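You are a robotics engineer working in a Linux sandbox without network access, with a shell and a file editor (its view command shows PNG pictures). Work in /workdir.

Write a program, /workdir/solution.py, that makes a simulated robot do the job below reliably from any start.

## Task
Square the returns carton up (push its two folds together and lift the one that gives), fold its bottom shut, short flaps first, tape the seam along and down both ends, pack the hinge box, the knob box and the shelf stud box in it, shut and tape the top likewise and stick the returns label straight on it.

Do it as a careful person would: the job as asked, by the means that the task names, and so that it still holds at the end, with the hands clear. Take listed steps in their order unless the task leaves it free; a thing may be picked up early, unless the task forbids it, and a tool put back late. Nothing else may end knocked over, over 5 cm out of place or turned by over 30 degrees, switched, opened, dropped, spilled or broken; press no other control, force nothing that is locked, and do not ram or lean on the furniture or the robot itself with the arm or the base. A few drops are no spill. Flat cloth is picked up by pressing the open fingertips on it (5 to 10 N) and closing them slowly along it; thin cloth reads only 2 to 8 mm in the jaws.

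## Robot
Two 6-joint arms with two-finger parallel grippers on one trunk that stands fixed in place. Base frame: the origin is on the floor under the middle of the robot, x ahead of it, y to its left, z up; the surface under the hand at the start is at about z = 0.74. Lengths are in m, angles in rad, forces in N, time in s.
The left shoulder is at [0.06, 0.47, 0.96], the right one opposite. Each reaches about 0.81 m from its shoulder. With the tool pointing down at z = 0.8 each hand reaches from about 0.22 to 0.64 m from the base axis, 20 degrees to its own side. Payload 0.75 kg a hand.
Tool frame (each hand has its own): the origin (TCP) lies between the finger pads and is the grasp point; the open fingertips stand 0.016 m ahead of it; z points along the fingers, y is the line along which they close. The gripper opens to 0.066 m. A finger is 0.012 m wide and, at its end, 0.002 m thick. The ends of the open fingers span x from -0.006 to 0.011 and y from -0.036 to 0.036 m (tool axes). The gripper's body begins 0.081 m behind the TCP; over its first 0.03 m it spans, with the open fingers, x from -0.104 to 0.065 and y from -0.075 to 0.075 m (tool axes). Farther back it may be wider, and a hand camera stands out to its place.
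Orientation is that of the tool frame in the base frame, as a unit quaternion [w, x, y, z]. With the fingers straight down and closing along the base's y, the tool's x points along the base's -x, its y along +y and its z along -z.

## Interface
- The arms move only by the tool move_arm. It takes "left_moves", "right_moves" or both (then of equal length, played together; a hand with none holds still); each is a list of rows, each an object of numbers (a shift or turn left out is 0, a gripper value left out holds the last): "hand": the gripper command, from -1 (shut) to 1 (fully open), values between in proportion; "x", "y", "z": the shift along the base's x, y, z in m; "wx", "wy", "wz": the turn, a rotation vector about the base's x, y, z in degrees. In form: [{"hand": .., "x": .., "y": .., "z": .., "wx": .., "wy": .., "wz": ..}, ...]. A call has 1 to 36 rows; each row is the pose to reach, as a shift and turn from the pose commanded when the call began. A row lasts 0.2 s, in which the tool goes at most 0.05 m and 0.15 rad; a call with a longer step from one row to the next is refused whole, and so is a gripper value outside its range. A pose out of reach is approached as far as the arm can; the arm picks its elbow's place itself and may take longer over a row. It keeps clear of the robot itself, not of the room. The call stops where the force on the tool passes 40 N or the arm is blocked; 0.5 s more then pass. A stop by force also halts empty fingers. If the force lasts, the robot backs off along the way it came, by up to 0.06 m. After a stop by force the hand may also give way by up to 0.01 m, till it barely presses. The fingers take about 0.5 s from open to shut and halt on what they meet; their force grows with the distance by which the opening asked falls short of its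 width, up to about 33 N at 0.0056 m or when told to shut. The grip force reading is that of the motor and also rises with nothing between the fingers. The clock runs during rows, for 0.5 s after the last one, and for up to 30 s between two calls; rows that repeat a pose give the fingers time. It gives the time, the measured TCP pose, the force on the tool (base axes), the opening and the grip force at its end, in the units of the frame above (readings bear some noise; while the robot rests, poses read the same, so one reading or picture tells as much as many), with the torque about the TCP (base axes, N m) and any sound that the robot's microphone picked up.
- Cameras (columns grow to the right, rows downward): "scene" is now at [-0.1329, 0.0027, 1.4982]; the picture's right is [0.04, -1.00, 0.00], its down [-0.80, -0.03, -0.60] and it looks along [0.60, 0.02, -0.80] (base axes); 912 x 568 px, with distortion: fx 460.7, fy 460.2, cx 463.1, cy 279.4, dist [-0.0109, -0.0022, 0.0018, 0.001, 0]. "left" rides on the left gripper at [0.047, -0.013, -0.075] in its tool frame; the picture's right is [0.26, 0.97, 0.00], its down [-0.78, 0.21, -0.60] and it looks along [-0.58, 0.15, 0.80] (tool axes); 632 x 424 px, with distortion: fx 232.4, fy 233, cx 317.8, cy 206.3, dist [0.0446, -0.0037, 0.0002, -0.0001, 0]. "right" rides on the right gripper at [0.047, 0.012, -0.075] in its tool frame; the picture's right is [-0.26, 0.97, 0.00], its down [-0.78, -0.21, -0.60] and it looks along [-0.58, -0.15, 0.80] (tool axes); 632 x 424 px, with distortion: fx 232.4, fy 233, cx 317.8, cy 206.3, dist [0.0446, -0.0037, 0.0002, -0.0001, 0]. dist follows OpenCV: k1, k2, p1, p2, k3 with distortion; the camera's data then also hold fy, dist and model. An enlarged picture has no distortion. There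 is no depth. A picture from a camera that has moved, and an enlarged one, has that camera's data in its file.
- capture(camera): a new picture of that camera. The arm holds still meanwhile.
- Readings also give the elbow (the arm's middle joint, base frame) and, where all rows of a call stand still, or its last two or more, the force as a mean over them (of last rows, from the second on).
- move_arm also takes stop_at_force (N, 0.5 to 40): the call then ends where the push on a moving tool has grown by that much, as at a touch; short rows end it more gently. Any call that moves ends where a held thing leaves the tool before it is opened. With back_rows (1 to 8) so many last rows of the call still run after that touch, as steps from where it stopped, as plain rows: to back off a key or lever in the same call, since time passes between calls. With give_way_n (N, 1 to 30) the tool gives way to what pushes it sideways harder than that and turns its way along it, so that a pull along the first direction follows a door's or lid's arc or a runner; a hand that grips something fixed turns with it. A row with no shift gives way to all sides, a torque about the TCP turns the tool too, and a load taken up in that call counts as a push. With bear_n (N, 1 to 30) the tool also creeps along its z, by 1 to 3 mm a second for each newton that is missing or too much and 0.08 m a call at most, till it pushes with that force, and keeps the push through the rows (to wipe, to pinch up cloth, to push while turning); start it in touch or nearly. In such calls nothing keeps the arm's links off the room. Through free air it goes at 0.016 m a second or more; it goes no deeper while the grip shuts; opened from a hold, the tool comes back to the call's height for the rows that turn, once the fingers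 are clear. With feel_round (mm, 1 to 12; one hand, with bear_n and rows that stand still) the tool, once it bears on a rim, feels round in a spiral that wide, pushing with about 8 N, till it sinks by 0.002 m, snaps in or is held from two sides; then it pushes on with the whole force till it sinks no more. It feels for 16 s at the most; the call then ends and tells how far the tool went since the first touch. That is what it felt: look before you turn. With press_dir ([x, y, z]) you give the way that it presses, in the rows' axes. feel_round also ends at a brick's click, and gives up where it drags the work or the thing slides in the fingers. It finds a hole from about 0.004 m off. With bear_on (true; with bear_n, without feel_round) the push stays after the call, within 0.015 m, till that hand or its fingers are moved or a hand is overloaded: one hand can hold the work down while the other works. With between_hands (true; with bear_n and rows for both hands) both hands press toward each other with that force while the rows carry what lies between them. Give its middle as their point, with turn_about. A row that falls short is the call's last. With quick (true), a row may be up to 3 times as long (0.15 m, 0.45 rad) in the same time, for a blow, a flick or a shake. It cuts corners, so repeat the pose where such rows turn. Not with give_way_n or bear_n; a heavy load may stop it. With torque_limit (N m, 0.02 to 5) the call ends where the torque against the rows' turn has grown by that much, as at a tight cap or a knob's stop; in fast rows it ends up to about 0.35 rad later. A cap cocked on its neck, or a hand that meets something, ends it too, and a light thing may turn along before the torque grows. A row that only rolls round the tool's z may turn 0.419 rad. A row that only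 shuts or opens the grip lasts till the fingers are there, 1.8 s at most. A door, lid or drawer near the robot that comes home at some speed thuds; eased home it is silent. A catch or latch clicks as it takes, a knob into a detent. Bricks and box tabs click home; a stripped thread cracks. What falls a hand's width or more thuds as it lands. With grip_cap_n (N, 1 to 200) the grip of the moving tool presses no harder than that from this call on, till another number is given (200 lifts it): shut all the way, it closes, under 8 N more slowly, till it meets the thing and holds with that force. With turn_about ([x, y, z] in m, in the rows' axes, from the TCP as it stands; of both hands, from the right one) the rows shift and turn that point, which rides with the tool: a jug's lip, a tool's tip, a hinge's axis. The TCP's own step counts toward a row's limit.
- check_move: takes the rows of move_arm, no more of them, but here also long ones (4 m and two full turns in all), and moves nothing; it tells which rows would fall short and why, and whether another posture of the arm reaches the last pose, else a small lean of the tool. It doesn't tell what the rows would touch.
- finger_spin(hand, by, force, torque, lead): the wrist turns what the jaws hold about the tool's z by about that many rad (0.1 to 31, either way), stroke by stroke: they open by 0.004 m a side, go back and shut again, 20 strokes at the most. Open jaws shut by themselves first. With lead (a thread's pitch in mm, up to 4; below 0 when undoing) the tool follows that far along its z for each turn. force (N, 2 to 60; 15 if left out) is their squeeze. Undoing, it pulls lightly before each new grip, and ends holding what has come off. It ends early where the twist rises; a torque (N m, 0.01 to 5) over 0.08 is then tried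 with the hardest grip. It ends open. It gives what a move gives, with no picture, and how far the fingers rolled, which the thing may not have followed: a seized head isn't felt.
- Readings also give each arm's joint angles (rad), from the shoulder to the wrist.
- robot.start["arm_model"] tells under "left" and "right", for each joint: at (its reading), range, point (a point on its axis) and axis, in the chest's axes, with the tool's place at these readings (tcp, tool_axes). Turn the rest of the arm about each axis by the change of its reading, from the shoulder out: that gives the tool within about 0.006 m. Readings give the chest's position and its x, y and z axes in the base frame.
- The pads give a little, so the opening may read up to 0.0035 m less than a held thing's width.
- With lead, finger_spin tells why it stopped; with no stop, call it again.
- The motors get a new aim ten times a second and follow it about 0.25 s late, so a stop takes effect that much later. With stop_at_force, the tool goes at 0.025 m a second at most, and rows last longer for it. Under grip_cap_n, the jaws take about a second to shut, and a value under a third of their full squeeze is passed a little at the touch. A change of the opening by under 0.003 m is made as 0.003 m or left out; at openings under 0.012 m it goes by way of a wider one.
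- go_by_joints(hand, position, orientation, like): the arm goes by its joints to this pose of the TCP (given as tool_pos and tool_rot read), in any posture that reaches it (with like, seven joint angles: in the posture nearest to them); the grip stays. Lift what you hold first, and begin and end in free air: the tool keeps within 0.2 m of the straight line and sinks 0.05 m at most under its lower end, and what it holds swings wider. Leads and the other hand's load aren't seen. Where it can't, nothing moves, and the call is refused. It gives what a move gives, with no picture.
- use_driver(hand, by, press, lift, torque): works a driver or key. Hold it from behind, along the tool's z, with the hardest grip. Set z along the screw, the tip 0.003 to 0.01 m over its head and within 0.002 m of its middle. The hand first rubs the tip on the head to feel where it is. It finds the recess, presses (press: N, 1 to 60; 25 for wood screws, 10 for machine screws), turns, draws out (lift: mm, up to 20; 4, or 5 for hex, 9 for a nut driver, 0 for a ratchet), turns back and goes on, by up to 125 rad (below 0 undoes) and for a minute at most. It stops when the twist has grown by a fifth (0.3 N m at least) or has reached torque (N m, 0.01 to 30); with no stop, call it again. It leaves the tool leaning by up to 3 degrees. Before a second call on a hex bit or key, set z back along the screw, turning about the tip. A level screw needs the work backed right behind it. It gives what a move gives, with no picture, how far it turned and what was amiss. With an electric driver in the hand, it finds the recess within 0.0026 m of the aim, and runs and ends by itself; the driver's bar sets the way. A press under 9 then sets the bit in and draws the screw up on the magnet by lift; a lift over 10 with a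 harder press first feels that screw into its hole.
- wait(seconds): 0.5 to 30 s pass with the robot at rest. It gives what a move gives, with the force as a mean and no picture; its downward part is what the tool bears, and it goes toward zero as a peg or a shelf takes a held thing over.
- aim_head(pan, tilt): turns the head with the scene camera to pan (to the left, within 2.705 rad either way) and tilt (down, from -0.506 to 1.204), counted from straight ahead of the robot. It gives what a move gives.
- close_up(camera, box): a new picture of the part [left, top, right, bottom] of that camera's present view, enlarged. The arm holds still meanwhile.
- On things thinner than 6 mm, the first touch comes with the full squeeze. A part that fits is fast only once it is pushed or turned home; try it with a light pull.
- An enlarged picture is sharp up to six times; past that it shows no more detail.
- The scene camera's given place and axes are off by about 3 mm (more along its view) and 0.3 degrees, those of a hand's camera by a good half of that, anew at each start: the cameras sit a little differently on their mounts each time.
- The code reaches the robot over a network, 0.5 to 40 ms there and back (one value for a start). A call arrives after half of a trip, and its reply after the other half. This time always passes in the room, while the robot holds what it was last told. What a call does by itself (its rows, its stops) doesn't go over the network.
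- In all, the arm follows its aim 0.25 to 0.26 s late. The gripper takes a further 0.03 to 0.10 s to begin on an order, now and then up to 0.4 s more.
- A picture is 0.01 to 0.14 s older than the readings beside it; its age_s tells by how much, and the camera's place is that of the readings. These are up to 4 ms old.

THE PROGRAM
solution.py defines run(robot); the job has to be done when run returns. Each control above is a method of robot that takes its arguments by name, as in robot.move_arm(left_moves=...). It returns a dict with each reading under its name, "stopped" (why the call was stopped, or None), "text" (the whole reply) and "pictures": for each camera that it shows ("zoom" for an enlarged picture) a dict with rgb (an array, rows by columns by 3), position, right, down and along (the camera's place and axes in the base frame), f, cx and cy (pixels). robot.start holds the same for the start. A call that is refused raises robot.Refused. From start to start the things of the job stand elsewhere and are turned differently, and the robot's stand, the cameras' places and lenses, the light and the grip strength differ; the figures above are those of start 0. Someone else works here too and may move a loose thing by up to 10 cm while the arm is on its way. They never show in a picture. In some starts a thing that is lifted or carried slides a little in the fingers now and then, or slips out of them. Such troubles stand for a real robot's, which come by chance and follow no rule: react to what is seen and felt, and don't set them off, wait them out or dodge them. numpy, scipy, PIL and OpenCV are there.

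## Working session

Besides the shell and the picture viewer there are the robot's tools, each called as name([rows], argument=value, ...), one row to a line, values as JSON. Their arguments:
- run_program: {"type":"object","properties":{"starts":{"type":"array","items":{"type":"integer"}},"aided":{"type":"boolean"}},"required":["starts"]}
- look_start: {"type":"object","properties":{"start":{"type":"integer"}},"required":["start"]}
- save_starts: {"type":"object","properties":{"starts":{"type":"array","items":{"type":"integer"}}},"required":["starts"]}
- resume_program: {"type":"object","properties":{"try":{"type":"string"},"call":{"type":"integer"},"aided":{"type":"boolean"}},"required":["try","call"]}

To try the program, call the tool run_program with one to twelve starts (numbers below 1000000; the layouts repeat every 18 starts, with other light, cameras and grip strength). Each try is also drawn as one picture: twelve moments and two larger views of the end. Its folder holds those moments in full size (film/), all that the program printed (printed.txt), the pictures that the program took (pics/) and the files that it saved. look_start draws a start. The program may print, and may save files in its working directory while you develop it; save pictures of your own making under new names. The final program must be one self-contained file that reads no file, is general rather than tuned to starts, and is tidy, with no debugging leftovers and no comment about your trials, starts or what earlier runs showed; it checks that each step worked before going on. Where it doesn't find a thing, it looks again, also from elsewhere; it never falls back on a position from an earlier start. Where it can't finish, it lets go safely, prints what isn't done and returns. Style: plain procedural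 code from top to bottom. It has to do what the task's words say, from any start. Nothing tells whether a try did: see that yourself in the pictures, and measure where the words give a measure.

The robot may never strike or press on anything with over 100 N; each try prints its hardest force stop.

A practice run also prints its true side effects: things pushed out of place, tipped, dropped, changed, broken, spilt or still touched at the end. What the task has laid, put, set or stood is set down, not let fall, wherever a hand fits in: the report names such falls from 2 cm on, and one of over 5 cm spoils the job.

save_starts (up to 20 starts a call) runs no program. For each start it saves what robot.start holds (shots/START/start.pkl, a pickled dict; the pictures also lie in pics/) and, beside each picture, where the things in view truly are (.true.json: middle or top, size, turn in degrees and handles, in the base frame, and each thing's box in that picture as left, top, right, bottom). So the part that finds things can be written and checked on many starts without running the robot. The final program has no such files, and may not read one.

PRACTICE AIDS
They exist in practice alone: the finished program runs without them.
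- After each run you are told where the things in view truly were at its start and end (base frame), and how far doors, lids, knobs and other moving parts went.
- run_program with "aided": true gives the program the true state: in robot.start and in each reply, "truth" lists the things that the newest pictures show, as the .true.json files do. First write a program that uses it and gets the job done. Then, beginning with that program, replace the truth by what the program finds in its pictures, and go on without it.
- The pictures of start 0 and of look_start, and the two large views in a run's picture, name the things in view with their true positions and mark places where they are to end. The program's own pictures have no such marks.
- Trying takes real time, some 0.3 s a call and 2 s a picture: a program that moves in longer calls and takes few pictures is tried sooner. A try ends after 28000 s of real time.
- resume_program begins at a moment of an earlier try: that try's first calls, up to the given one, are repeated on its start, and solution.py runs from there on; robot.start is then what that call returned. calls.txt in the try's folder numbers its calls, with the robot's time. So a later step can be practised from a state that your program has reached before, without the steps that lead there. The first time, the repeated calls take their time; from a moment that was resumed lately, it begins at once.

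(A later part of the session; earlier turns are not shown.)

```bash
cd /workdir && cat src/c_poses.py src/d_places.py src/z_run.py
```

```text
# ------------------------------------------------------ poses for the steps
# Each function gives poses, or (left, right) pairs of them, for a carton whose middle is at O and whose seam
# has the heading yaw. The same poses serve to choose the places to work at and to do the work.

def dragging(hand, point, lean):
    """Shut fingertips on a point, leaning out from the shoulder."""
    return tip_at(point, leaning(unit((point - shoulder(hand)) * FLAT), lean), -1, TIP_EDGE)


def showing(hand, x, y, way, lean, roll):
    """Open fingers over the table, side on to the head."""
    side = SIDE[hand]
    return tip_at(vec(x, y * side - 0.05, 0.875), leaning(heading(way * side), lean) @ turn(Z, roll * side), 1)


def on_box(centre, way, lean, above, grip):
    """Fingers astride a box whose length lies along way."""
    return tip_at(at_height(centre, TABLE + 0.015 + above) + way * 0.014, leaning(way, lean), grip)


def at_folds(F, yaw, gap, skew=0):
    """Open fingertips against the two folds of the lying carton, whose walls stand at skew."""
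    u, share = heading(yaw), max(skew - 25, 0) / 65
    return (tip_at(F - u * (0.185 + gap), leaning(u, 45 + 5 * share), 1),
            tip_at(F + u * (0.035 + gap + 0.15 * cos(skew)) + Z * 0.15 * sin(skew), leaning(-u, 30 + 25 * share), 1))


def on_flap(hinge, yaw, rise, grip):
    """Pinches a flap that points from its hinge toward the robot, risen by some degrees."""
    along = Z * sin(rise) - heading(yaw + 90) * cos(rise)
    return hinge + along * 0.055, axes(-along, heading(yaw)), grip


def upper_hinge(F, yaw, skew):
    """Where the upper bottom flap of the lying tube is hinged."""
    return F + heading(yaw) * (0.15 * cos(skew) - 0.075) - heading(yaw + 90) * 0.05 + Z * (0.004 + 0.15 * sin(skew))


def standing_up(O, skew):
    """Carries the upper bottom flap of the lying tube up and over, so that it comes to stand around O."""
    height = 0.15 * sin(skew)
    feet = at_height(O, TABLE) - X * height / 2 - Y * 0.04 * cos(skew)
    radius, last = np.hypot(0.175, height), np.degrees(np.arctan2(0.175, -height))
    return [on_flap(feet + (Z * sin(a) - X * cos(a)) * radius, -90, rise, -1)
            for a, rise in zip(np.linspace(75, last, 5), np.linspace(75, 88, 5))]


def short_flap_pinch(O, yaw, skew, lean, grip, bends=(0, 0)):
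    """Fingers astride both short flaps of the standing tube, which are bent inward by some degrees."""
    u, e = heading(yaw), heading(yaw + skew)
    pair = []
    for s, bend in zip((-1, 1), bends):
        out = np.cross(e, Z) * s
        along = Z * cos(lean) + out * sin(lean)
        pair.append((O + u * s * 0.1115 - e * 0.015 + Z * 0.048 + (Z * cos(bend) - out * sin(bend)) * 0.055,
                     turn(np.cross(e, along), 22) @ axes(-along, -e), grip))
    return pair


def folding(O, way, half, angle, radius, lean):
    """Open fingers on the backs of two facing flaps that stand at an angle; way runs from the left to the right one."""
    spot = vec(-0.006 + 0.017 * np.clip((angle - 30) / 50, 0, 1), 0, 0.016)
    return [tip_at(O + Z * 0.05 - inward * half + (inward * sin(angle) + Z * cos(angle)) * radius
                   + (Z * sin(angle) - inward * cos(angle)) * 0.0035, leaning(inward, lean), 1, spot)
            for inward in (way, -way)]


def first_folds(O, yaw):
    return [folding(O - Z * 0.002, heading(yaw), 0.11, *stage) for stage in (
        (-25, 0.062, 38), (15, 0.062, 38), (35, 0.06, 38), (55, 0.055, 38), (75, 0.05, 38), (110, 0.042, 38),
        (138, 0.04, 32))]


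def deep_folds(O, yaw):
    """Shut fingertips push the short flaps on, down between the standing long ones and out toward their walls."""
    u, n = heading(yaw), heading(yaw + 90)
    return [[tip_at(O + Z * 0.0475 + n * 0.03 - inward * 0.11 + (inward * sin(angle) + Z * cos(angle)) * radius
                    + (Z * sin(angle) - inward * cos(angle)) * 0.005, axes(n * 0.32 + inward * slant - Z, -n), -1)
             for inward in (u, -u)] for angle, radius, slant in (
        (40, 0.055, 0.35), (70, 0.05, 0.35), (95, 0.047, 0.32), (120, 0.043, 0.24), (145, 0.04, 0.12), (170, 0.04, 0.03))]


def closing(O, yaw, angle):
    """Open fingers on the backs of both long flaps."""
    return folding(O + Z * 0.001 - heading(yaw) * 0.025, heading(yaw - 90), 0.075, angle, 0.064 - angle * 1e-4, 55)


def turning(O, yaw, corner, gap, shut=True):
    """Open fingers astride two opposite corners; corner is the heading in which the left one of these points.

    The hands lie flatter and lower on a carton that is not shut, to keep off its standing flaps.
    """
    u, n, out = heading(yaw), heading(yaw + 90), heading(corner)
    lean, height = (38, 0.025) if shut else (58, -0.005)
    swerve = np.clip(90 - corner, -28, 28)
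    spot = u * HALF_LONG * np.sign(out @ u) + n * HALF_WIDE * np.sign(out @ n) + out * gap - heading(corner - swerve) * 0.033
    way, middle = heading(corner + swerve), O + Z * height
    return tip_at(middle + spot, leaning(-way, lean), 1), tip_at(middle - spot, leaning(way, lean), 1)


def turning_round(O, shut=True):
    """The ends of the strokes that turn the carton all the way round."""
    return [turning(O, corner - side, corner, 0.025, shut) for corner in (44, 136) for side in (45, 135)]


def lid(O):
    """The middle of the carton's shut upper face."""
    return O + Z * 0.055


def on_lid(O, yaw, along, across, above, hand, grip):
    """Fingertips on the shut long flaps, reaching in from the hand's side."""
    n = heading(yaw + 90)
    return tip_at(lid(O) + heading(yaw) * along + n * across + Z * above, leaning(-n * SIDE[hand], 58), grip, TIP_EDGE)


def holding_seam(O, yaw, above):
    """The left fingers lie across the near half of the seam and keep both long flaps down."""
    return on_lid(O, yaw, -0.071, -0.021, above, 'left', 0)


def backing(O, yaw, gap):
    """The open left fingertips stand behind the near wall, opposite the tape gun's roller."""
    u = heading(yaw)
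    return tip_at(lid(O) - u * (HALF_LONG + gap) - Z * 0.03, leaning(u, 28), 1, vec(-0.006, 0, 0.016))


def gun_axes(yaw, tilt):
    nose = heading(yaw) * cos(tilt) - Z * sin(tilt)
    top = heading(yaw) * sin(tilt) + Z * cos(tilt)
    return np.column_stack([nose, top, np.cross(nose, top)])


def gun_in_hand():
    """The gun's middle and axes in the right tool's frame."""
    return S['gun in hand']


def roller_in_hand():
    offset, in_hand = gun_in_hand()
    return offset + in_hand @ ROLLER


def gun_load():
    offset, in_hand = gun_in_hand()
    return offset + np.vstack([gun_parts()['roll'][::3], gun_parts()['roller'][::5]]) @ in_hand.T


def holding_gun(point, R, spot=ROLLER):
    """The right hand's pose that gives the gun the axes R and puts a spot of it on a point."""
    offset, in_hand = gun_in_hand()
    return tip_at(point, R @ in_hand.T, -1, offset + in_hand @ spot)


def rolling_up(gun, swerve):
    """From the gun on its side, the right hand rolls it upright on its nose, and lifts it."""
    middle, R = lying_gun(*gun)
    nose, upright = middle + R @ NOSE, gun_axes(swerve, 40)
    return ([holding_gun(nose + Z * 0.005 * min(share * 10, 1), part_turn(R, upright, share), NOSE)
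             for share in np.linspace(0, 0.7, 8)] + [holding_gun(nose + vec(-0.05, 0, 0.08), upright, NOSE)])


def hanging(gun, goal, side, lean):
    """The right hand lifts the gun by its handle's end, and lowers it at goal so that its nose trails and it lies down."""
    (middle, R), (there, Q) = lying_gun(*gun), lying_gun(*goal)
    down = leaning(Q[:, 0] * side * gun[3] * goal[3], 0)
    return ([(middle + R @ GUN_END + Z * up, leaning(R[:, 0] * side, lean), -1) for up in (-0.005, 0.15, 0.31)]
            + [(there + Q @ (GUN_END + X * on) + Z * up, turn(np.cross(Q[:, 0], Z), tilt) @ down, -1) for on, up, tilt in (
                (0.2, 0.3, 0), (0.2, 0.29, 40), (0.13, 0.262, 40), (0.06, 0.24, 40), (-0.02, 0.19, 35), (-0.02, 0.12, 20), (0, 0, 0))])


def taping(O, yaw, along, above, tilt=96):
    """The gun, nose down, with its roller's axle this far along the seam and over the lid.

    At the usual tilt the push on the lid shows as a torque on the grip, but not as one that pries it open.
    """
    return holding_gun(lid(O) + heading(yaw) * along + Z * above, gun_axes(yaw, tilt))


def rolling_over(O, yaw, roll, gap, pitch):
    """The left fingertips are the pivot; the open right hand rolls the carton by the other long wall."""
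    n, up = heading(yaw + 90), Z * cos(roll) + heading(yaw) * sin(roll)
    R = axes(n * cos(pitch) - up * sin(pitch), -up * cos(pitch) - n * sin(pitch))
    return (tip_at(O + n * (HALF_WIDE + gap), leaning(heading(yaw * 0.5 - 80), 62), -1),
            tip_at(O - n * (HALF_WIDE + gap), R, 1, vec(0.002, 0, 0.016)))


def flipping(start, end, yaw, gap=0):
    high = at_height(start, 0.937), at_height(end, 0.937)
    stages = ([(start, 180, -15)] + [(high[0] + (high[1] - high[0]) * k, 180 - 180 * k, 0) for k in np.linspace(0, 1, 13)]
              + [(end + Z * 0.02, 0, 25), (end, 0, 27)])
    return [rolling_over(O, yaw, roll, gap, pitch) for O, roll, pitch in stages]


def beside(O, yaw, across, above, lean):
    """Open fingertips at both sides of the seam."""
    n = heading(yaw + 90)
    return [tip_at(O + Z * above + n * s * across, leaning(-n * s, lean), 1) for s in (1, -1)]


def spreading(O, yaw):
    return [beside(O, yaw, *stage) for stage in (
        (0.04, 0.15, 45), (0.04, 0.103, 42), (0.09, 0.098, 40), (0.115, 0.078, 35), (0.12, 0.053, 32), (0.117, 0.03, 30))]


def in_carton(O, yaw, along, above):
    """The left hand with a box across the open carton, this far above its floor."""
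    n = heading(yaw + 90)
    return on_box(O + heading(yaw) * along - n * 0.01, -n, 16, 0.007 + above, None)


def short_folds(O, yaw):
    """Shut fingertips reach in from the sides: the left behind the near flap, the right behind the far one."""
    u = heading(yaw)
    return [[tip_at(O + Z * 0.0475 - inward * 0.11 + (inward * sin(angle) + Z * cos(angle)) * radius
                    + (Z * sin(angle) - inward * cos(angle)) * 0.006, leaning(heading(yaw + way), lean), -1)
             for inward, way in ((u, -65), (-u, 82))] for angle, radius, lean in (
        (-30, 0.06, 45), (0, 0.06, 45), (20, 0.06, 42), (40, 0.06, 38), (60, 0.06, 35), (80, 0.055, 32),
        (100, 0.05, 28), (120, 0.047, 24), (140, 0.045, 20), (160, 0.045, 20))]


def long_folds(O, yaw):
    """The long flaps are taken from outside, those of the top from below, as they have been spread."""
    start = ([closing(O, yaw, -45)] if O[2] == BOTTOM_UP else
             [beside(O, yaw, *stage) for stage in ((0.175, 0.06, 55), (0.135, 0.068, 55), (0.11, 0.098, 55))])
    return start + [closing(O, yaw, angle) for angle in (*range(0, 65, 4), 70, 78, 90, 96)]


def holding_label(point, yaw, pitch, grip):
    """The left hand, closing up and down, with its fingers pitched down along the heading yaw."""
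    z = heading(yaw) * cos(pitch) - Z * sin(pitch)
    return point, axes(z, heading(yaw + 90)), grip


def at_feeder(label, along, above, pitch, swerve):
    """Half open fingertips, one over the other, this far in from the label's free end."""
    centre, yaw = label
    R = holding_label(centre, yaw + swerve, pitch, None)[1]
    return tip_at(centre + heading(yaw) * (along - LABEL_LONG / 2) + Z * above, R, 0.4)


def label_spot(O, yaw):
    return lid(O) + heading(yaw + 90) * 0.03


def dabbing(point, yaw):
    return tip_at(point, leaning(heading(yaw + 90), 30), -1, TIP_EDGE)


# ---------------------------------------------------------- places to work
# For a carton over the origin with its seam at some heading, each to_... function gives what a step needs:
# the poses of the left hand, those of the right hand, points that the carton and the tape gun take up,
# and how far behind the table's near edge the carton's middle has to lie.

PLACES = np.array([(x, y, 0) for x in np.arange(0.31, 0.52, 0.01) for y in np.arange(-0.3, 0.1, 0.01)])
SEAM_YAWS = (-20, -30, -10, 0, 10)
SETBACK = {BOTTOM_UP: 0.115, UPRIGHT: 0.085}
LYING, BOTTOM, TOP = Z * TABLE, Z * BOTTOM_UP, Z * UPRIGHT


def footprint(yaw, half_long=HALF_LONG, half_wide=HALF_WIDE):
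    return [heading(yaw) * a * half_long + heading(yaw + 90) * b * half_wide + Z * 0.75
            for a in np.linspace(-1, 1, 7) for b in np.linspace(-1, 1, 5)]


def to_drag(yaw):
    return [dragging('left', vec(0.4, -0.2, TABLE) - heading(yaw) * 0.13, 45)], [], footprint(yaw, 0.185, 0.125), 0.06


def to_square(yaw):
    left, right = zip(at_folds(LYING, yaw, 0.022), at_folds(LYING, yaw, 0, 40), at_folds(LYING, yaw, 0, 88))
    pinch = on_flap(upper_hinge(LYING, yaw, 48), yaw, 45, 0.6)
    return left, right + (pinch, shifted(pinch, -0.03 * pinch[1][:, 2])), footprint(yaw, 0.185, 0.125), 0.06


def to_stand(yaw):
    left, right = short_flap_pinch(BOTTOM, yaw, 48, 15, 0.6)
    return [left], [right] + standing_up(BOTTOM, 48), footprint(yaw, 0.165, 0.07), 0.09


def to_fold_short(yaw):
    pairs = [short_flap_pinch(BOTTOM, yaw, skew, 10, -1) for skew in (90, 143)]
    return (*zip(*pairs, *first_folds(BOTTOM, yaw), *deep_folds(BOTTOM, yaw)), footprint(yaw), 0.1)


def to_turn(z, shut):
    disc = [point for yaw in range(0, 180, 30) for point in footprint(yaw)]
    return lambda yaw: (*zip(*turning_round(Z * z, shut)), disc, SETBACK[z])


def to_tape(z):
    def needs(yaw):
        poses = [taping(Z * z, yaw, *spot) for spot in ((-0.015, 0.012), (0.11, 0.06), (0.155, 0.05, WALL_TILT), (0.155, -0.045, WALL_TILT))]
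        gun = hand_points(poses, gun_load())[:, len(GRIPPER) + len(FINGERS):].reshape(-1, 3)
        return [holding_seam(Z * z, yaw, 0), backing(Z * z, yaw, 0.015)], poses, footprint(yaw) + list(gun), SETBACK[z]
    return needs


def to_shut(z):
    def needs(yaw):
        left, right = zip(*long_folds(Z * z, yaw)[::2])
        hold, tape, solid, setback = to_tape(z)(yaw)
        return list(left) + hold, list(right) + tape, solid, setback
    return needs


def to_lift(yaw):
    return (*zip(*flipping(BOTTOM, TOP, yaw)[:2]), footprint(yaw), 0.11)


def to_pack(yaw):
    left, right = zip(*flipping(BOTTOM, TOP, yaw)[1:], *spreading(TOP, yaw), *short_folds(TOP, yaw))
    boxes = [in_carton(TOP, yaw, along, above) for _, along, above in PACKING] + [in_carton(TOP, yaw, 0, 0.125)]
    legs = [heading(yaw) * 0.17 * cos(a) + heading(yaw + 90) * side * HALF_WIDE + Z * (0.937 + 0.17 * sin(a))
            for a in (-40, -20, 0, 20) for side in (-1, 1)]
    shut_left, shut_right, solid, setback = to_shut(UPRIGHT)(yaw)
    return list(left) + boxes + shut_left, list(right) + shut_right, solid + legs, setback


def to_label(yaw):
    spot, u = label_spot(TOP, yaw), heading(yaw)
    return ([holding_label(spot - u * back + Z * above, yaw, 20, -1) for back, above in ((0.055, 0.08), (0.085, 0.01))],
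            [dabbing(spot + u * along, yaw) for along in (-0.043, 0.04)], footprint(yaw), 0.085)


def margin(needs, yaw, blocks, places):
    left, right, solid, setback = needs(yaw)
    return np.min([clearance(np.array(solid), blocks, places), places[:, 0] - S['near edge'] - setback]
                  + [ease(hand, poses, blocks, places) for hand, poses in zip(HANDS, (left, right)) if poses], axis=0)


def choose(needs, yaws, here, blocks):
    """The place near here and the heading that suit a step best, and the margin that they leave."""
    best = None
    for rank, yaw in enumerate(yaws):
        margins = margin(needs, yaw, blocks, PLACES)
        scores = np.minimum(margins, 0.025) - 0.05 * np.linalg.norm(PLACES - here * FLAT, axis=1) - 0.001 * rank
        if best is None or scores.max() > best[0]:
            best = scores.max(), PLACES[scores.argmax()], yaw, margins[scores.argmax()]
    return best[1:]


def suits(needs, O, yaw, best):
    """Whether the step can as well be done where the carton is."""
    return margin(needs, yaw, obstacles('carton'), (O * FLAT)[None])[0] > min(0.012, best - 0.006)


def plan_work():
    """Notes the room that the work on the carton will take, so that the boxes can be kept out of it."""
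    blocks = obstacles('carton', *BOXES)
    here, yaw = S['carton']
    cloud = []
    for needs, yaws in ((to_square, (-90, -80, -100)), (to_stand, [-90]), (to_fold_short, [-90]),
                        (to_turn(BOTTOM_UP, False), [0]), (to_shut(BOTTOM_UP), SEAM_YAWS),
                        (to_turn(BOTTOM_UP, True), [0]), (to_pack, SEAM_YAWS)):
        here, yaw, _ = choose(needs, yaws, here, blocks)
        left, right, solid, _ = needs(yaw)
        cloud += [here + solid, here + hand_points(list(left) + list(right)).reshape(-1, 3)]
    S['work room'] = np.vstack(cloud)
    S['packing place'] = here, yaw


# ------------------------------------------------------------------ the job

def back_out(hand):
    """Lifts the hand a little; near the carton, so far that it and its load are clear of any flap."""
    points = hand_points([aim(hand)], S['load'][hand])[0]
    near = points[distance(points * FLAT, S['blocks'].get('carton', [])) < 0.03, 2]
    rise = max(S['carton'][0][2] + 0.135 - near.min(), 0.05) if len(near) else 0.05
    move(**{hand: raised(hand, aim(hand), rise)}, speed=0.12)


def let_go(hands=HANDS):
    """Lays down what the hands still hold, opens them and brings them to rest."""
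    call('wait', seconds=1.5)
    for hand in hands:
        held = S['busy'][hand]
        if held == 'tape gun' and opening(hand) > 0.01 or held in BOXES and opening(hand) > 0.022:
            back_out(hand)
            try:
                put_gun_back() if held == 'tape gun' else put_box_back(hand)
                continue
            except RuntimeError:
                if S['busy'][hand] and opening(hand) > 0.01:
                    take_stock([hand], True)
                    press([hand], 0.006, 0.3)
        S['busy'][hand], S['load'][hand] = None, ()
        if held != 'seam':
            grip([hand], max(jaws(opening(hand) + 0.02), 0))
    for hand in hands:
        back_out(hand)
    stand_clear(hands)


def persist(action, *arguments, hands=HANDS):
    """Runs an action that starts from what it sees; after trouble, lets go and runs it anew, three times in all."""
    for _ in range(2):
        try:
            return action(*arguments)
        except RuntimeError as trouble:
            print('Trying again, because', trouble)
            let_go(hands)
    return action(*arguments)


def square_up():
    persist(push_folds)
    persist(stand_up)
    persist(make_square)


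def shut_bottom():
    if S['flaps'][1] < 70:
        lay_short_flaps()
    if S['flaps'][1] < 90:
        arrange(to_fold_short, [-90])
        sink_short_flaps()
    arrange(to_shut(BOTTOM_UP), SEAM_YAWS)
    fold_long()


def pack():
    persist(turn_over)
    persist(spread_flaps)
    for name, along, above in PACKING:
        persist(pack_box, name, along, above)


def shut_top():
    if S['flaps'][1] < 90:
        if S['flaps'][0] > -30:
            spread_flaps()
        fold_short()
    fold_long()


def label():
    arrange(to_label, SEAM_YAWS)
    S['label depth'] = 0
    persist(take_label)
    stick_label()


def run(robot):
    start_up(robot)
    steps = [('finding the things', get_bearings), ('clearing the table', clear_boxes),
             ('squaring the carton up', square_up), ('folding its bottom shut', lambda: persist(shut_bottom)),
             ('taping its bottom', tape_seam), ('packing the boxes', pack),
             ('folding its top shut', lambda: persist(shut_top)), ('taping its top', tape_seam), ('labelling it', label)]
    try:
        while steps:
            steps[0][1]()
            del steps[0]
        print('The carton is packed, taped and labelled.')
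    except RuntimeError as trouble:
        print('Stopped, because %s. Not done: %s.' % (trouble, ', '.join(what for what, _ in steps)))
        try:
            let_go()
        except RuntimeError as trouble:
            print('The hands are not at rest, because', trouble)
```

```bash
cd /workdir && cat src/e_find.py src/f_boxes.py src/j_pack.py src/k_label.py
```

```text
# ---------------------------------------------------------- keeping track

def face(pan, tilt=0.9):
    if S.get('gaze') != (pan, tilt):
        call('aim_head', pan=pan, tilt=tilt)
        S['gaze'] = pan, tilt
    return look()


def search(what, finder):
    """Looks for a thing from the head; if need be with the empty hands out of the way and from other angles."""
    found = finder(face(-0.1))
    if found:
        return found
    stand_clear([hand for hand in HANDS if not S['busy'][hand]])
    for gaze in ((-0.1, 0.95), (-0.5, 0.9), (0.3, 0.9), (-0.1, 0.7)):
        found = finder(face(*gaze))
        if found:
            face(-0.1)
            return found
    raise RuntimeError('I cannot find ' + what)


def see(what, finder, place):
    """Finds a thing in an enlarged view of where it was, else by a search."""
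    if what in S:
        found = finder(look_close(place(S[what]), 0.3))
        if found and np.linalg.norm(place(found) - place(S[what])) < 0.06:
            S[what] = found
            return found
    found = search('the ' + what, finder)
    S[what] = finder(look_close(place(found), 0.3)) or found
    return S[what]


def box_block(name, centre, yaw):
    return block(centre, yaw, *BOXES[name][1:3], TABLE + BOXES[name][3])


def see_box(name):
    """Finds a box from the head or, where something hides it, with the left hand's camera."""
    try:
        see(name, lambda picture: find_box(picture, name), lambda found: found[0])
    except RuntimeError:
        S[name] = peer_for_box(name)
    S['blocks'][name] = [box_block(name, *S[name])]
    return S[name]


def peer_for_box(name):
    last = [S[name][0]] if name in S else []
    for spot in last + [vec(x, y, 0) for y in (0.3, 0.1, -0.1) for x in (0.3, 0.5)]:
        way = unit((spot - shoulder('left')) * FLAT)
        pose = raised('left', tip_at(at_height(spot, 0.96) - way * 0.06, leaning(way, 10), 1), 0.01)
        if ease('left', [pose], obstacles())[0] > 0:
            travel(left=pose, exact=False)
            found = find_box(look('left'), name)
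            if found:
                return found
    raise RuntimeError('I cannot find the ' + name)


def see_label():
    centre, yaw = see('label', find_label, lambda found: found[0])
    S['blocks']['feeder'] = [block(centre + heading(yaw) * 0.026, yaw, 0.12, 0.118, LABEL_HEIGHT),
                             block(centre, yaw, LABEL_LONG, LABEL_WIDE, LABEL_HEIGHT)]
    return centre, yaw


def see_gun():
    found = see('tape gun', find_gun, lambda found: lying_gun(*found)[0])
    middle, R = lying_gun(*found)
    S['blocks']['gun'] = [block(middle + R @ spot, found[2], length, width, TABLE + 0.058) for spot, length, width in (
        (ROLL, 0.1, 0.1), (vec(-0.09, -0.0175, 0), 0.13, 0.024), (vec(0.11, -0.035, 0), 0.09, 0.06))]
    return found


def note_carton(O, yaw, shape):
    """Notes where the carton is; shape holds the corners of its panels for a carton over the origin along x."""
    size = np.ptp(shape, axis=(0, 1))
    S['carton'], S['carton shape'] = (O, yaw), shape
    S['blocks']['carton'] = [block(O, yaw, size[0], size[1], shape[..., 2].max() + 0.004)]


def see_carton(parts, z, rest=(), steps=(), stiffness=0.0):
    """Finds the carton by a model of it; gives the model's values after x, y and yaw."""
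    O, yaw = S['carton']

    def finder(picture):
        values, match = find_carton(picture, parts, (O[0], O[1], yaw, *rest), (0.01, 0.01, 4, *steps), stiffness)
        return match > 0.82 and list(values)

    x, y, yaw, *rest = finder(look_close(at_height(O, z + 0.03), 0.46)) or search('the carton', finder)
    note_carton(vec(x, y, z), yaw, parts(0, 0, 0, *rest))
    return rest


def approach(left=None, right=None):
    """Brings the hands up to the carton as it was last seen, and makes sure that it has not been moved meanwhile."""
    travel(left, right)
    (O, yaw), shape = S['carton'], S['carton shape']
    (x, y, now), match = find_carton(look_close(O + Z * 0.03, 0.46), lambda x, y, yaw: shape @ turn(Z, yaw).T + (x, y, 0),
                                     (O[0], O[1], yaw), (0.01, 0.01, 4))
    if match > 0.82 and (np.hypot(x - O[0], y - O[1]) > 0.016 or abs(now - yaw) > 8):
        note_carton(vec(x, y, O[2]), now, shape)
        raise RuntimeError('the carton has been moved')


def see_flat():
    see_carton(lambda x, y, yaw: lying_panels(x, y, yaw, 2), TABLE)
    return S['carton']


def see_tube(skew):
    """Finds the carton on its feet with all flaps open; gives the angle between its walls and its short flaps' bends."""
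    skew, *flaps = see_carton(lambda *values: standing_panels(BOTTOM_UP, *values), BOTTOM_UP, (skew, 0, 0, 0, 0),
                              (8, 10, 10, 10, 10), vec(0, 0, 0, 0, 1, 1, 1, 1) * 0.001)
    return skew, flaps[2:]


def see_standing():
    """Finds the squared carton, whose upper flaps stand about as noted (long ones, short ones)."""
    z, (long, short) = S['carton'][0][2], S['flaps']
    if min(long, short) >= 90:
        see_carton(lambda x, y, yaw: standing_panels(z, x, y, yaw, 90, 90, 90, 90, 90), z)
    else:
        see_carton(lambda x, y, yaw, *flaps: standing_panels(z, x, y, yaw, 90, *flaps), z, (long, long, short, short),
                   (10, 10, 10, 10), vec(0, 0, 0, 1, 1, 1, 1) * 0.001)
    return S['carton']


def survey():
    stand_clear()
    S['near edge'], S['left edge'], S['blocks']['leaflet'], S['drawings'] = search('the table', find_table)
    see_label()
    see_gun()
    for name in BOXES:
        see_box(name)
    card = search('the carton', lambda picture: patches(morph(picture['card'], cv2.MORPH_OPEN, 3), 1))[0]
    S['carton'] = on_level(S['scene view'], middle_of(card), TABLE), -90
    see_flat()
    see_flat()


def adopt(offsets):
    S['eye offsets'] = offsets[:6]
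    for hand, (azimuth, upper, elbow, *wrist) in zip(HANDS, offsets[6:].reshape(2, 6)):
        S['joint offsets'][hand] = vec(azimuth, upper, upper + elbow, *wrist)


def calibrate():
    """Shows the fingertips to the head in many poses, and finds from that how its camera and the joints are off."""
    adopt(np.zeros(18))
    sightings = []
    for stance in ((0.38, 0.4, -70, 10, 0), (0.36, 0.34, 30, 10, 0), (0.36, 0.36, -120, 35, 0), (0.46, 0.3, -130, 20, -60),
                   (0.46, 0.16, -100, 35, 0), (0.42, 0.1, -120, 40, -45), (0.42, 0.1, -90, 60, 0), (0.36, 0.1, -90, 65, 80),
                   (0.4, 0.1, -60, 45, 45), (0.36, 0.1, -90, 15, 0)):
        poses = {hand: showing(hand, *stance) for hand in HANDS if ease(hand, [showing(hand, *stance)], obstacles())[0] > 0.01}
        if poses:
            travel(**poses, exact=False)
        for hand in poses:
            picture = look_close(as_read(hand)[0], 0.2)
            for side in (1, -1):
                pixel = find_fingertip(picture, as_read(hand), side)
                if pixel is not None:
                    camera = {key: picture[key] for key in ('position', 'right', 'down', 'along', 'f', 'cx', 'cy')}
                    sightings.append((hand, as_read(hand), side, camera, pixel))
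    require(min(sum(seen[0] == hand for seen in sightings) for hand in HANDS) > 4, 'I cannot see my fingertips')
    usual = np.r_[0.003, 0.003, 0.007, np.radians([0.3, 0.3, 0.3] + [0.4, 0.4, 0.4, 2, 2, 3] * 2)]

    def misfit(shares):
        adopt(shares * usual)
        misses = []
        for hand, pose, side, camera, pixel in sightings:
            p, R, _ = offset(hand, pose)
            miss = (project(true_view(camera, 'scene'), p + R @ (FINGERTIP * (1, side, 1))) - pixel) / camera['f'] / 0.002
            misses.append(miss / np.sqrt(1 + np.linalg.norm(miss) / 2))
        return np.concatenate(misses + [shares])

    adopt(least_squares(misfit, np.zeros(18), max_nfev=15).x * usual)


def get_bearings():
    persist(survey)
    persist(calibrate)
    persist(survey)
    plan_work()


# --------------------------------------------------------------- the boxe


def box_grasp(hand, name, centre, yaw, blocks, leans=(16,)):
    """The margin, heading and lean of the best grasp on a box."""
    options = [(heading(yaw + back), lean) for lean in leans for back in (0, 180)]
    grip = jaws(BOXES[name][2] + 0.02)
    room, best = easiest(hand, [[on_box(centre, way, lean, above, grip) for above in (0, 0.06)]
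                                for way, lean in options], blocks)
    return (room, *options[best])


def take_box(hand, name, way, lean):
    """Picks a box up, aiming by the hand's own camera."""
    centre, yaw = S[name]
    _, length, width, height = BOXES[name]
    grip_width = jaws(width + 0.02)
    travel(**{hand: on_box(centre, way, lean, 0.06, 1)})
    for above in (0.04, None):
        found = find_box(look(hand), name)
        require(found and np.linalg.norm(found[0] - centre) < 0.035, 'the %s is not under the hand' % name)
        centre, way = found[0], heading(bearing(way) + wrap(found[1] - bearing(way), 180))
        if above:
            move(**{hand: on_box(centre, way, lean, above, 1)})
            settle([hand])
    move(**{hand: [on_box(centre, way, lean, above, grip_width) for above in (0.035, 0)]}, speed=0.08)
    require(lag(hand)[2] > -0.016, 'a finger has landed on the ' + name)
    settle([hand])
    grip([hand], -1, 15)
    require(0.022 < opening(hand) < 0.06, 'the fingers have missed the ' + name)
    p, R, _ = measured(hand)
    S['load'][hand] = (cuboid(centre, turn(Z, bearing(way)), vec(length, width, height)) - p) @ R
    S['busy'][hand], S['taken at'] = name, aim(hand)
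    del S['blocks'][name]
    require(move(**{hand: raised(hand, aim(hand), 0.05)}, speed=0.12), 'the %s has slipped' % name)


def set_down(hand, pose):
    """Lowers the held box from just above the pose until it stands, and opens the fingers a little."""
    name = S['busy'][hand]
    move(**{hand: shifted(pose, Z * 0.016)}, speed=0.1)
    settle([hand])
    for _ in range(12):
        if measured(hand)[0][2] < pose[0][2] - 0.005 or force(hand)[2] > 8:
            break
        nudge([hand], -Z * 0.004, speed=0.05)
    require(opening(hand) > 0.022, 'the %s has slipped' % name)
    require(measured(hand)[0][2] < pose[0][2] + 0.014, 'the %s has landed on something' % name)
    grip([hand], jaws(opening(hand) + 0.012))
    S['busy'][hand], S['load'][hand] = None, ()


def put_box_back(hand):
    travel(**{hand: shifted(S['taken at'], Z * 0.05)}, exact=False)
    set_down(hand, S['taken at'])


def out_of_the_way(name, centre, yaw):
    """Whether a box may stay: clear of the work, and in the left hand's reach for packing."""
    blocks = obstacles(name, 'carton') + [block(*S['packing place'], 0.24, 0.3, 0.92)]
    return (distance(S['work room'], [box_block(name, centre, yaw)]).min() > 0.015
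            and box_grasp('left', name, centre, yaw, blocks)[0] > 0.006)


def parking_place(hand, name, lean):
    """Where to put a box, as (middle, heading): out of the way if this hand can do that, else within the left's reach."""
    spots = np.array([(x, y, 0) for x in np.arange(S['near edge'] + 0.06, 0.6, 0.02)
                      for y in np.arange(-0.16, S['left edge'] - 0.06, 0.02)])
    blocks, best = obstacles(name), (0, None)
    room = S['work room'][S['work room'][:, 2] < TABLE + 0.06]
    beside = np.min(np.linalg.norm(spots[:, None, :2] - room[:, :2], axis=2), axis=1) - 0.06
    for yaw in range(-150, 181, 30):
        way = heading(yaw)
        later = [ease('left', [on_box(0 * Z, s * way, 16, above, 1) for above in (0, 0.06)], blocks, spots) for s in (1, -1)]
        margins = np.min([ease(hand, [on_box(0 * Z, way, lean, above, 1) for above in (0, 0.06)], blocks, spots),
                          np.max(later, axis=0), clearance(np.array(footprint(yaw, 0.06, 0.05)), blocks, spots)], axis=0)
        scores = (np.where(margins > 0.004, 1 + np.minimum(margins, 0.025) + np.minimum(beside, 0.03), 0)
                  - 0.02 * np.linalg.norm(spots - S[name][0] * FLAT, axis=1))
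        best = max(best, (scores.max(), (spots[scores.argmax()], way)), key=lambda found: found[0])
    return best[1]


def drag_box(name):
    """Slides a box that no hand can grasp to where one can, with a fingertip on its top."""
    centre, yaw = S[name]
    top, blocks = at_height(centre, TABLE + BOXES[name][3]), obstacles(name)
    body = footprint(yaw, BOXES[name][1] / 2, BOXES[name][2] / 2) + centre * FLAT
    for by in (heading(a) * far for far in (0.03, 0.05, 0.08, 0.11) for a in range(180, 540, 30)):
        if (clearance(body, blocks, np.outer((0.4, 0.7, 1), by)).min() > 0.003 and centre[0] + by[0] > S['near edge'] + 0.03
                and max(box_grasp(hand, name, centre + by, yaw, blocks, (16, 35, 50))[0] for hand in HANDS) > 0.012):
            for hand, lean in ((hand, lean) for lean in (20, 40, 60) for hand in HANDS):
                way = [dragging(hand, top + shift, lean) for shift in (Z * 0.03, 0 * Z, by)]
                if ease(hand, way, blocks)[0] > 0.003:
                    travel(**{hand: way[0]})
                    require(press([hand], 0.009), 'the fingertip has missed the ' + name)
                    nudge([hand], by, speed=0.04)
                    nudge([hand], Z * 0.04)
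                    return hand
    raise RuntimeError('no hand can get at the ' + name)


def shift_box(name):
    """Moves a box one step toward a place where it may stay."""
    centre, yaw = see_box(name)
    for hand in HANDS:
        room, way, lean = box_grasp(hand, name, centre, yaw, obstacles(name), (16, 35, 50))
        place = room > 0.004 and parking_place(hand, name, lean)
        if place:
            take_box(hand, name, way, lean)
            travel(**{hand: on_box(*place, lean, 0.05, None)}, exact=False)
            set_down(hand, on_box(*place, lean, 0, None))
            S[name] = at_height(place[0], centre[2]), bearing(place[1])
            S['blocks'][name] = [box_block(name, *S[name])]
            move(**{hand: raised(hand, aim(hand), 0.06)})
            break
    else:
        hand = drag_box(name)
    stand_clear([hand])
    see_box(name)


def clear_boxes():
    """Moves the boxes that are in the way or hard to reach, those first that are easiest to take."""
    for _ in range(8):
        names = [name for name in BOXES if not out_of_the_way(name, *S[name])]
        if not names:
            return
        persist(shift_box, max(names, key=lambda name: box_grasp('left', name, *S[name], obstacles(name), (16, 35, 50))[0]))


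# ---------------------------------------------------------------- packing

def turn_over():
    """Lifts the carton between the hands, rolls it upright and sets it down where it is to be packed."""
    goal, goal_yaw, _ = choose(to_pack, SEAM_YAWS, S['carton'][0], obstacles('carton'))
    O, yaw = arrange(to_lift, [goal_yaw])
    goal = goal + TOP
    approach(*rolling_over(O, yaw, 180, 0.03, -15))
    require(move_both([rolling_over(O, yaw, 180, -0.014, -15)], speed=0.04), 'the hands have caught on the carton')
    way = flipping(O, goal, yaw, -0.014)
    require(move_both(way[1:-1], speed=0.08, spin=29) and move_both(way[-1:], speed=0.04), 'the carton has caught on something')
    move_both([rolling_over(goal + Z * 0.008, yaw, 0, 0.03, 27), rolling_over(goal + Z * 0.16, yaw, 0, 0.05, 40)], speed=0.08)
    S['carton'], S['flaps'] = (goal, yaw), (0, 0)


def pack_box(name, along, above):
    centre, yaw = see_box(name)
    _, way, lean = box_grasp('left', name, centre, yaw, obstacles(name))
    take_box('left', name, way, lean)
    O, yaw = see_standing()
    travel(left=in_carton(O, yaw, 0, 0.125))
    move(left=[in_carton(O, yaw, 0, 0.05 + above / 2), in_carton(O, yaw, along, 0.05 + above / 2)], speed=0.08)
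    set_down('left', in_carton(O, yaw, along, above))
    move(left=[in_carton(O, yaw, along, 0.06), in_carton(O, yaw, 0, 0.13)], speed=0.12)


# --------------------------------------------------------------- the label

def take_label():
    """Pinches the label's free end, peels it off its feeder and brings it over the carton."""
    label = see_label()
    options = [(pitch, swerve) for swerve in (0, -20, 20) for pitch in (25, 35, 45)]
    ways = [[at_feeder(label, along + S['label depth'], above, *option) for along, above in (
        (-0.025, 0.008), (0.016, -0.002), (-0.004, 0.028), (-0.034, 0.1))] for option in options]
    best = easiest('left', ways, obstacles('feeder'))[1]
    way = ways[best]
    travel(left=way[0])
    require(np.linalg.norm(see_label()[0] - label[0]) < 0.012, 'the label feeder has been moved')
    move(left=way[1], speed=0.05)
    settle(['left'])
    grip(['left'], -1)
    if opening('left') > 0.004:
        S['label depth'] -= 0.005
        move(left=[aim('left', grip=0.4)] * 4 + [way[0]], speed=0.05)
        raise RuntimeError('the fingers have caught the feeder')
    S['busy']['left'], S['load']['left'] = 'label', [vec(x, 0, z) for x in (-0.04, 0.04) for z in (0.02, 0.1)]
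    move(left=[gripping(pose, -1) for pose in way[2:]], speed=0.05)
    O, yaw = S['carton']
    travel(left=holding_label(label_spot(O, yaw) - heading(yaw) * 0.055 + Z * 0.085, yaw + options[best][1], 20, -1))
    left_behind = find_label(look_close(label[0], 0.3))
    if left_behind and np.linalg.norm(left_behind[0] - label[0]) < 0.04:
        S['label depth'] += 0.004
        raise RuntimeError('the fingers have missed the label')


def stick_label():
    """Holds the label over the lid, aligns it by sight, sticks its far end down, lets go and smooths it on."""
    O, yaw = S['carton']
    u, n, spot = heading(yaw), heading(yaw + 90), label_spot(O, yaw)
    for _ in range(2):
        p, R, _ = aim('left')
        found = find_held_label(look_close(measured('left')[0] + u * 0.05, 0.24), measured('left')[0], yaw)
        require(found, 'the label is not in the hand')
        end, aslant = found[0], turn(Z, yaw - found[1])
        move(left=(at_height(spot - u * LABEL_LONG / 2, end[2]) + aslant @ (p - end), aslant @ R, None), speed=0.08)
    nudge(['left'], -Z * 0.074, speed=0.05)
    travel(right=dabbing(spot + u * 0.04 + Z * 0.03, yaw))
    require(press(['right'], 0.012), 'the fingertip has missed the label')
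    grip(['left'], -0.6)
    p, R, _ = aim('left')
    move(left=[(p + (Z * 0.003 - u * 0.014) * k, turn(n, 5 * k) @ R, None) for k in (1, 2, 3)], speed=0.04)
    S['busy']['left'], S['load']['left'] = None, ()
    nudge(['left'], Z * 0.06, speed=0.06)
    stand_clear(['left'])
    for along in (0.02, 0, -0.02, -0.043):
        nudge(['right'], Z * 0.035)
        move(right=dabbing(spot + u * along + Z * 0.022, yaw))
        press(['right'], 0.012)
    nudge(['right'], Z * 0.06)
    stand_clear(['right'])
```

```bash
cd /workdir && cat src/g_bottom.py
```

```text
# ------------------------------------------------- squaring and the bottom

def drag_flat(goal, goal_yaw):
    """Slides the flat carton with a fingertip of each hand, or of the right alone if the left cannot reach."""
    F, yaw = S['carton']
    blocks, ways = obstacles('carton'), {}
    for hand in HANDS:
        options = [[dragging(hand, F + (goal - F) * k * FLAT - heading(yaw + (goal_yaw - yaw) * k) * along * SIDE[hand]
                             + Z * 0.008, lean) for k in np.linspace(0, 1, 4)]
                   for lean in (20, 35, 50, 62) for along in (0.11, 0.15, 0.06)]
        room, best = easiest(hand, options, blocks)
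        if room > 0.003:
            ways[hand] = options[best]
    if len(ways) < 2:
        hand = 'left' if 'left' in ways else 'right'
        options = [[dragging(hand, F + (goal - F) * k * FLAT + Z * 0.008, lean) for k in (0, 0.8)] for lean in (20, 35, 50, 62)]
        ways = {hand: options[easiest(hand, options, blocks)[1]]}
    approach(**{hand: shifted(way[0], Z * 0.025) for hand, way in ways.items()})
    require(press(list(ways), 0.011), 'the fingertips have not met the flat carton')
    move(**{hand: [shifted(pose, aim(hand)[0] - way[0][0]) for pose in way[1:]] for hand, way in ways.items()}, speed=0.06)
    nudge(list(ways), Z * 0.05)
    S['carton'] = at_height(goal, TABLE), goal_yaw if len(ways) == 2 else yaw


def place_flat():
    F, yaw = see_flat()
    goal, goal_yaw, best = choose(to_square, (-90, -80, -100), F, obstacles('carton'))
    for _ in range(5):
        if suits(to_square, F, yaw, best) and abs(yaw + 90) < 18:
            return
        drag_flat(goal, goal_yaw)
        F, yaw = see_flat()


def fold_span():
    """How far the fingertips of the two hands are apart."""
    tips = [p + R @ TIP for p, R, _ in map(measured, HANDS)]
    return np.linalg.norm(tips[0] - tips[1])


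def close_in(u):
    """From a touch on the table, the fingertips skim it until the folds hold them back; pressed down they would stick."""
    floor = {hand: measured(hand)[0][2] for hand in HANDS}
    nudge(HANDS, Z * 0.005)
    for _ in range(24):
        steps = {}
        for hand in HANDS:
            inward, height = u * SIDE[hand], measured(hand)[0][2] - floor[hand]
            push = lag(hand) @ inward
            if push < 0.013 or height < 0.0005:
                steps[hand] = aim(hand, inward * 0.004 * (push < 0.013) + Z * (0.0018 - height))
        if not steps:
            return
        move(**steps, speed=0.03)


def push_folds():
    """Pushes the two folds together and lifts the right one, until the carton opens into a tube."""
    place_flat()
    F, yaw = S['carton']
    u = heading(yaw)
    approach(*[shifted(pose, Z * 0.028) for pose in at_folds(F, yaw, 0.016)])
    require(press(HANDS, 0.005), 'the fingertips have not met the table')
    close_in(u)
    move(right=aim('right', Z * 0.085 - u * 0.016), speed=0.06)
    span = fold_span()
    for _ in range(20):
        relief = (force('left') - u * (force('left') @ u) - Z * 7) * 0.0003
        if fold_span() < span - 0.01 or not move(aim('left', u * 0.002 + relief), aim('right', Z * 0.001 - u * 0.004),
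                                                 speed=0.012):
            break
    move(aim('left', (0.008 - lag('left') @ u) * u), aim('right', (-0.012 - lag('right') @ u) * u), speed=0.05)
    (left, R, _), (right, _, _) = measured('left'), measured('right')
    F = at_height(left + R @ TIP + u * 0.185, TABLE)
    F += heading(yaw + 90) * ((right - left) @ heading(yaw + 90))
    retrim('left', aim('left')[0] - at_folds(F, yaw, 0)[0][0])
    S['trim']['right'] = -u * 0.008, S['trim']['right'][1]
    require(move_both([at_folds(F, yaw, 0, skew) for skew in (42, 55, 70, 80, 88)], speed=0.05), 'the folds do not give')
    call('wait', seconds=20)
    move(aim('left', Z * 0.05 - u * 0.04), [at_folds(F, yaw, 0.005, skew)[1] for skew in (70, 55)]
         + [at_folds(F, yaw, 0.04, 45)[1]], speed=0.08)
    S['carton'] = F, yaw
    require(see_lying(48) > 28, 'the carton has stayed flat')


def see_lying(skew):
    return see_carton(lambda x, y, yaw, skew: lying_panels(*(vec(x, y, 0) + heading(yaw) * 0.075 * (cos(skew) - 1))[:2], yaw, skew),
                      TABLE, (skew,), (10,))[0]


def stand_up():
    """Lifts the lying tube by its upper bottom flap and stands it on its top flaps."""
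    stand_clear(['left'])
    skew = see_lying(48)
    F, yaw = S['carton']
    O = choose(to_stand, [-90], F, obstacles('carton'))[0] + BOTTOM
    hinge = upper_hinge(F, yaw, skew)
    pinch = on_flap(hinge, yaw, 45, 0.8)
    over_edge = hinge - heading(yaw + 90) * 0.058 + Z * 0.004, pinch[1], 0.8
    approach(right=shifted(over_edge, -0.045 * pinch[1][:, 2] - heading(yaw + 90) * 0.01))
    move(right=over_edge, speed=0.08)
    move(right=[on_flap(hinge, yaw, 20, -1)[:1] + (pinch[1], -1)] + [gripping(pinch, -1)] * 4, speed=0.04, grip_cap_n=20)
    way = standing_up(O, skew)
    half = (pinch[0] + way[0][0]) / 2 + Z * 0.01, part_turn(pinch[1], way[0][1], 0.5), -1
    require(move(right=[half] + way, speed=0.08), 'the tube has caught on something')
    grip(['right'], 0.3)
    move(right=raised('right', aim('right'), 0.05))
    S['carton'], S['skew'] = (O, -90), skew
    stand_clear(['right'])


def make_square():
    """Pinches both short flaps and bends the walls past square, by more than they spring back.

    The tube is left a shade over square: from there it cannot sag back under the push on its flaps.
    """
    spring, rest = 60, 93
    skew, bends = see_tube(S['skew'])
    goal, _, best = choose(to_fold_short, [-90], S['carton'][0], obstacles('carton'))
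    for _ in range(6):
        O, yaw = S['carton']
        if abs(skew - rest - 0.5) < 3 and suits(to_fold_short, O, yaw, best):
            return
        pair = short_flap_pinch(O, yaw, skew, 12, 0.5, bends)
        approach(*[shifted(pose, Z * 0.048) for pose in pair])
        move_both([pair], speed=0.08)
        landed = min(lag(hand)[2] for hand in HANDS) < -0.02
        if not landed:
            grip(HANDS, -1)
        held = not landed and min(opening(hand) for hand in HANDS) > 0.001
        if held:
            bend = lambda *angles: move_both([short_flap_pinch(goal + BOTTOM + Z * 0.005, -90, angle, 3, -1)
                                              for angle in angles], speed=0.1)
            if skew < rest - 2.5:
                require(bend((skew + 90) / 2, 90, 90 + spring / 2, 90 + spring), 'the walls do not give')
                call('wait', seconds=15)
                bend(90 + spring / 2)
                spring = min(spring + 6, 70)
            bend(rest)
            nudge(HANDS, -Z * 0.007)
            S['carton'], skew = (goal + BOTTOM, -90), rest
        grip(HANDS, 0.3)
        move(*[raised(hand, aim(hand), 0.05) for hand in HANDS])
        stand_clear()
        skew, bends = see_tube(skew)
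    require(abs(skew - 90) < 7, 'the carton does not stay square')


def lay_short_flaps():
    """Lays the short bottom flaps down with open fingers, which keep the loose tube square meanwhile."""
    see_tube(93)
    O, yaw = S['carton']
    folds = first_folds(O, yaw)
    approach(*[shifted(pose, Z * 0.04) for pose in folds[0]])
    require(move_both(folds, speed=0.07), 'the short flaps do not give')
    call('wait', seconds=5)
    move_both([folding(O, heading(yaw), 0.11, *stage) for stage in ((100, 0.04, 38), (70, 0.045, 38), (35, 0.06, 38),
                                                                    (-10, 0.08, 38))], speed=0.1)
    S['flaps'] = 0, 70


def sink_short_flaps():
    """Bends the short bottom flaps far in and holds them, so that they spring back no higher than level."""
    folds = deep_folds(*see_standing())
    approach(*[shifted(pose, Z * 0.03) for pose in folds[0]])
    require(move_both(folds, speed=0.06), 'the short flaps do not give')
    call('wait', seconds=20)
    move_both([folds[3], folds[1], [shifted(pose, Z * 0.04) for pose in folds[0]]], speed=0.1)
    S['flaps'] = 0, 90


# ------------------------------------------------------ turning and shutting

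def stroke(goal_yaw, over, goal):
    """Takes the carton by two corners, slides it to over and turns it toward goal_yaw; once there, slides it to goal."""
    O, yaw = S['carton']
    shut = min(S['flaps']) >= 90
    corner, by = max(((a, np.clip(a + goal_yaw - yaw, min(a, 42), max(a, 138)) - a)
                      for a in yaw + 45 + 90 * np.arange(-8, 9) if 35 < a < 145),
                     key=lambda option: abs(option[1]) - 0.01 * abs(option[0] - 90))
    last = abs(yaw + by - goal_yaw) < 1
    over, goal = (O + goal) / 2 if last and abs(by) < 30 else over, at_height(goal if last else over, O[2])
    stage = lambda place, turned, gap: turning(at_height(place, O[2]), yaw + turned, corner + turned, gap, shut)
    approach(*stage(O, 0, 0.028))
    move_both([stage(O, 0, 0.008)], speed=0.08)
    pinch_between(heading(corner), 0.011 if shut else 0.005)
    gap = (aim('left')[0] - aim('right')[0] - np.subtract(*[pose[0] for pose in stage(O, 0, 0)])) @ heading(corner) / 2
    require(move_both([stage(over, by * k, gap) for k in np.linspace(0, 1, 2 + int(abs(by) / 12))]
                      + [stage(goal, by, gap)], speed=0.08), 'the carton does not slide')
    miss = np.mean([pose[0] - measured(hand)[0] for hand, pose in zip(HANDS, stage(goal, by, gap))], axis=0)
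    move_both([stage(goal + miss, by, gap), stage(goal + miss / 2, by, 0.035)], speed=0.08)
    S['carton'] = goal, yaw + by


def arrange(needs, yaws, extra=0):
    """Slides and turns the standing carton until it suits a step; extra turns it end for end on the way."""
    O, yaw = see_standing()
    blocks = obstacles('carton')
    over = choose(to_turn(O[2], min(S['flaps']) >= 90), [0], O, blocks)[0]
    goal, goal_yaw, best = choose(needs, yaws, O, blocks)
    ends = 180 * np.floor((yaw - goal_yaw + 100) / 180) + extra
    for _ in range(8):
        by = goal_yaw + ends - yaw
        if (abs(by) < 6 and np.linalg.norm(goal - O * FLAT) < 0.009
                or abs(by) < (25 if len(yaws) > 1 else 6) and suits(needs, O, yaw - ends, best)):
            break
        persist(stroke, goal_yaw + ends, over, goal)
        halfway = (yaw + 2 * S['carton'][1]) / 3
        O, yaw = see_standing()
        yaw = halfway + wrap(yaw - halfway, 180)
        S['carton'] = O, yaw
    require(abs(goal_yaw + ends - yaw) < 30, 'the carton does not turn')
    S['carton'] = O, yaw - ends
    return S['carton']


def spread_flaps():
    """Bends the long flaps outward, so that the hands can reach into the carton from its sides."""
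    O, yaw = see_standing()
    spreads = spreading(O, yaw)
    approach(*spreads[0])
    require(move_both(spreads[1:], speed=0.08), 'the long flaps do not spread')
    call('wait', seconds=2)
    move_both([beside(O, yaw, 0.13, 0.07, 35), beside(O, yaw, 0.15, 0.14, 40)], speed=0.12)
    S['flaps'] = -62, S['flaps'][1]


def fold_short():
    """Bends the short flaps far in and holds them, so that they spring back no higher than level."""
    O, yaw = see_standing()
    folds = short_folds(O, yaw)
    approach(*[shifted(pose, Z * 0.045) for pose in folds[0]])
    require(move_both(folds, speed=0.07), 'the short flaps do not give')
    call('wait', seconds=20)
    move_both([folds[-3], folds[-5], [shifted(pose, Z * 0.05) for pose in folds[-6]]], speed=0.1)
    S['flaps'] = S['flaps'][0], 90


def hold_seam():
    """With both long flaps under the hands, the left takes them over and the right leaves."""
    O, yaw = S['carton']
    S['trim']['left'] = S['trim']['left'][0] * Z * 0.5, S['trim']['left'][1]
    move(left=[on_lid(O, yaw, -0.065, 0.022, 0.006, 'left', 0), holding_seam(O, yaw, 0.016)],
         right=aim('right', heading(yaw) * 0.05), speed=0.05)
    move(left=holding_seam(O, yaw, -0.018), speed=0.05)
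    move(right=aim('right', Z * 0.06 - heading(yaw + 90) * 0.11))


def flap_raised():
    """Whether the carton looks more as if a long flap had sprung up than as if it were shut."""
    (O, yaw), picture = S['carton'], look_close(lid(S['carton'][0]), 0.46)
    shut, *sprung = [find_carton(picture, lambda x, y, yaw: standing_panels(O[2], x, y, yaw, 90, *flaps, 90, 90),
                                 (O[0], O[1], yaw), (0.01, 0.01, 4))[1] for flaps in ((90, 90), (40, 90), (90, 40), (15, 90), (90, 15))]
    return max(sprung) > shut + 0.012


def fold_long():
    """Folds both long flaps down at once and leaves the left hand on them.

    While the flaps are still steep the carton slides to midway between the hands, so it is taken to be there.
    """
    O, yaw = see_standing()
    folds, n = long_folds(O, yaw), heading(yaw + 90)
    approach(*folds[0])
    if not bear_through(folds[1:-13], 0.055):
        S['flaps'] = 0, 80
        raise RuntimeError('the long flaps jam on the short ones')
    O = O + n * np.mean([(measured(hand)[0] - O) @ n for hand in HANDS])
    S['carton'], S['flaps'] = (O, yaw), (40, 90)
    require(bear_through(long_folds(O, yaw)[-13:], 0.055), 'the long flaps do not come down')
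    hold_seam()
    require(not flap_raised(), 'a long flap has sprung up')
    S['flaps'], S['busy']['left'] = (90, 90), 'seam'
    see_standing()
```

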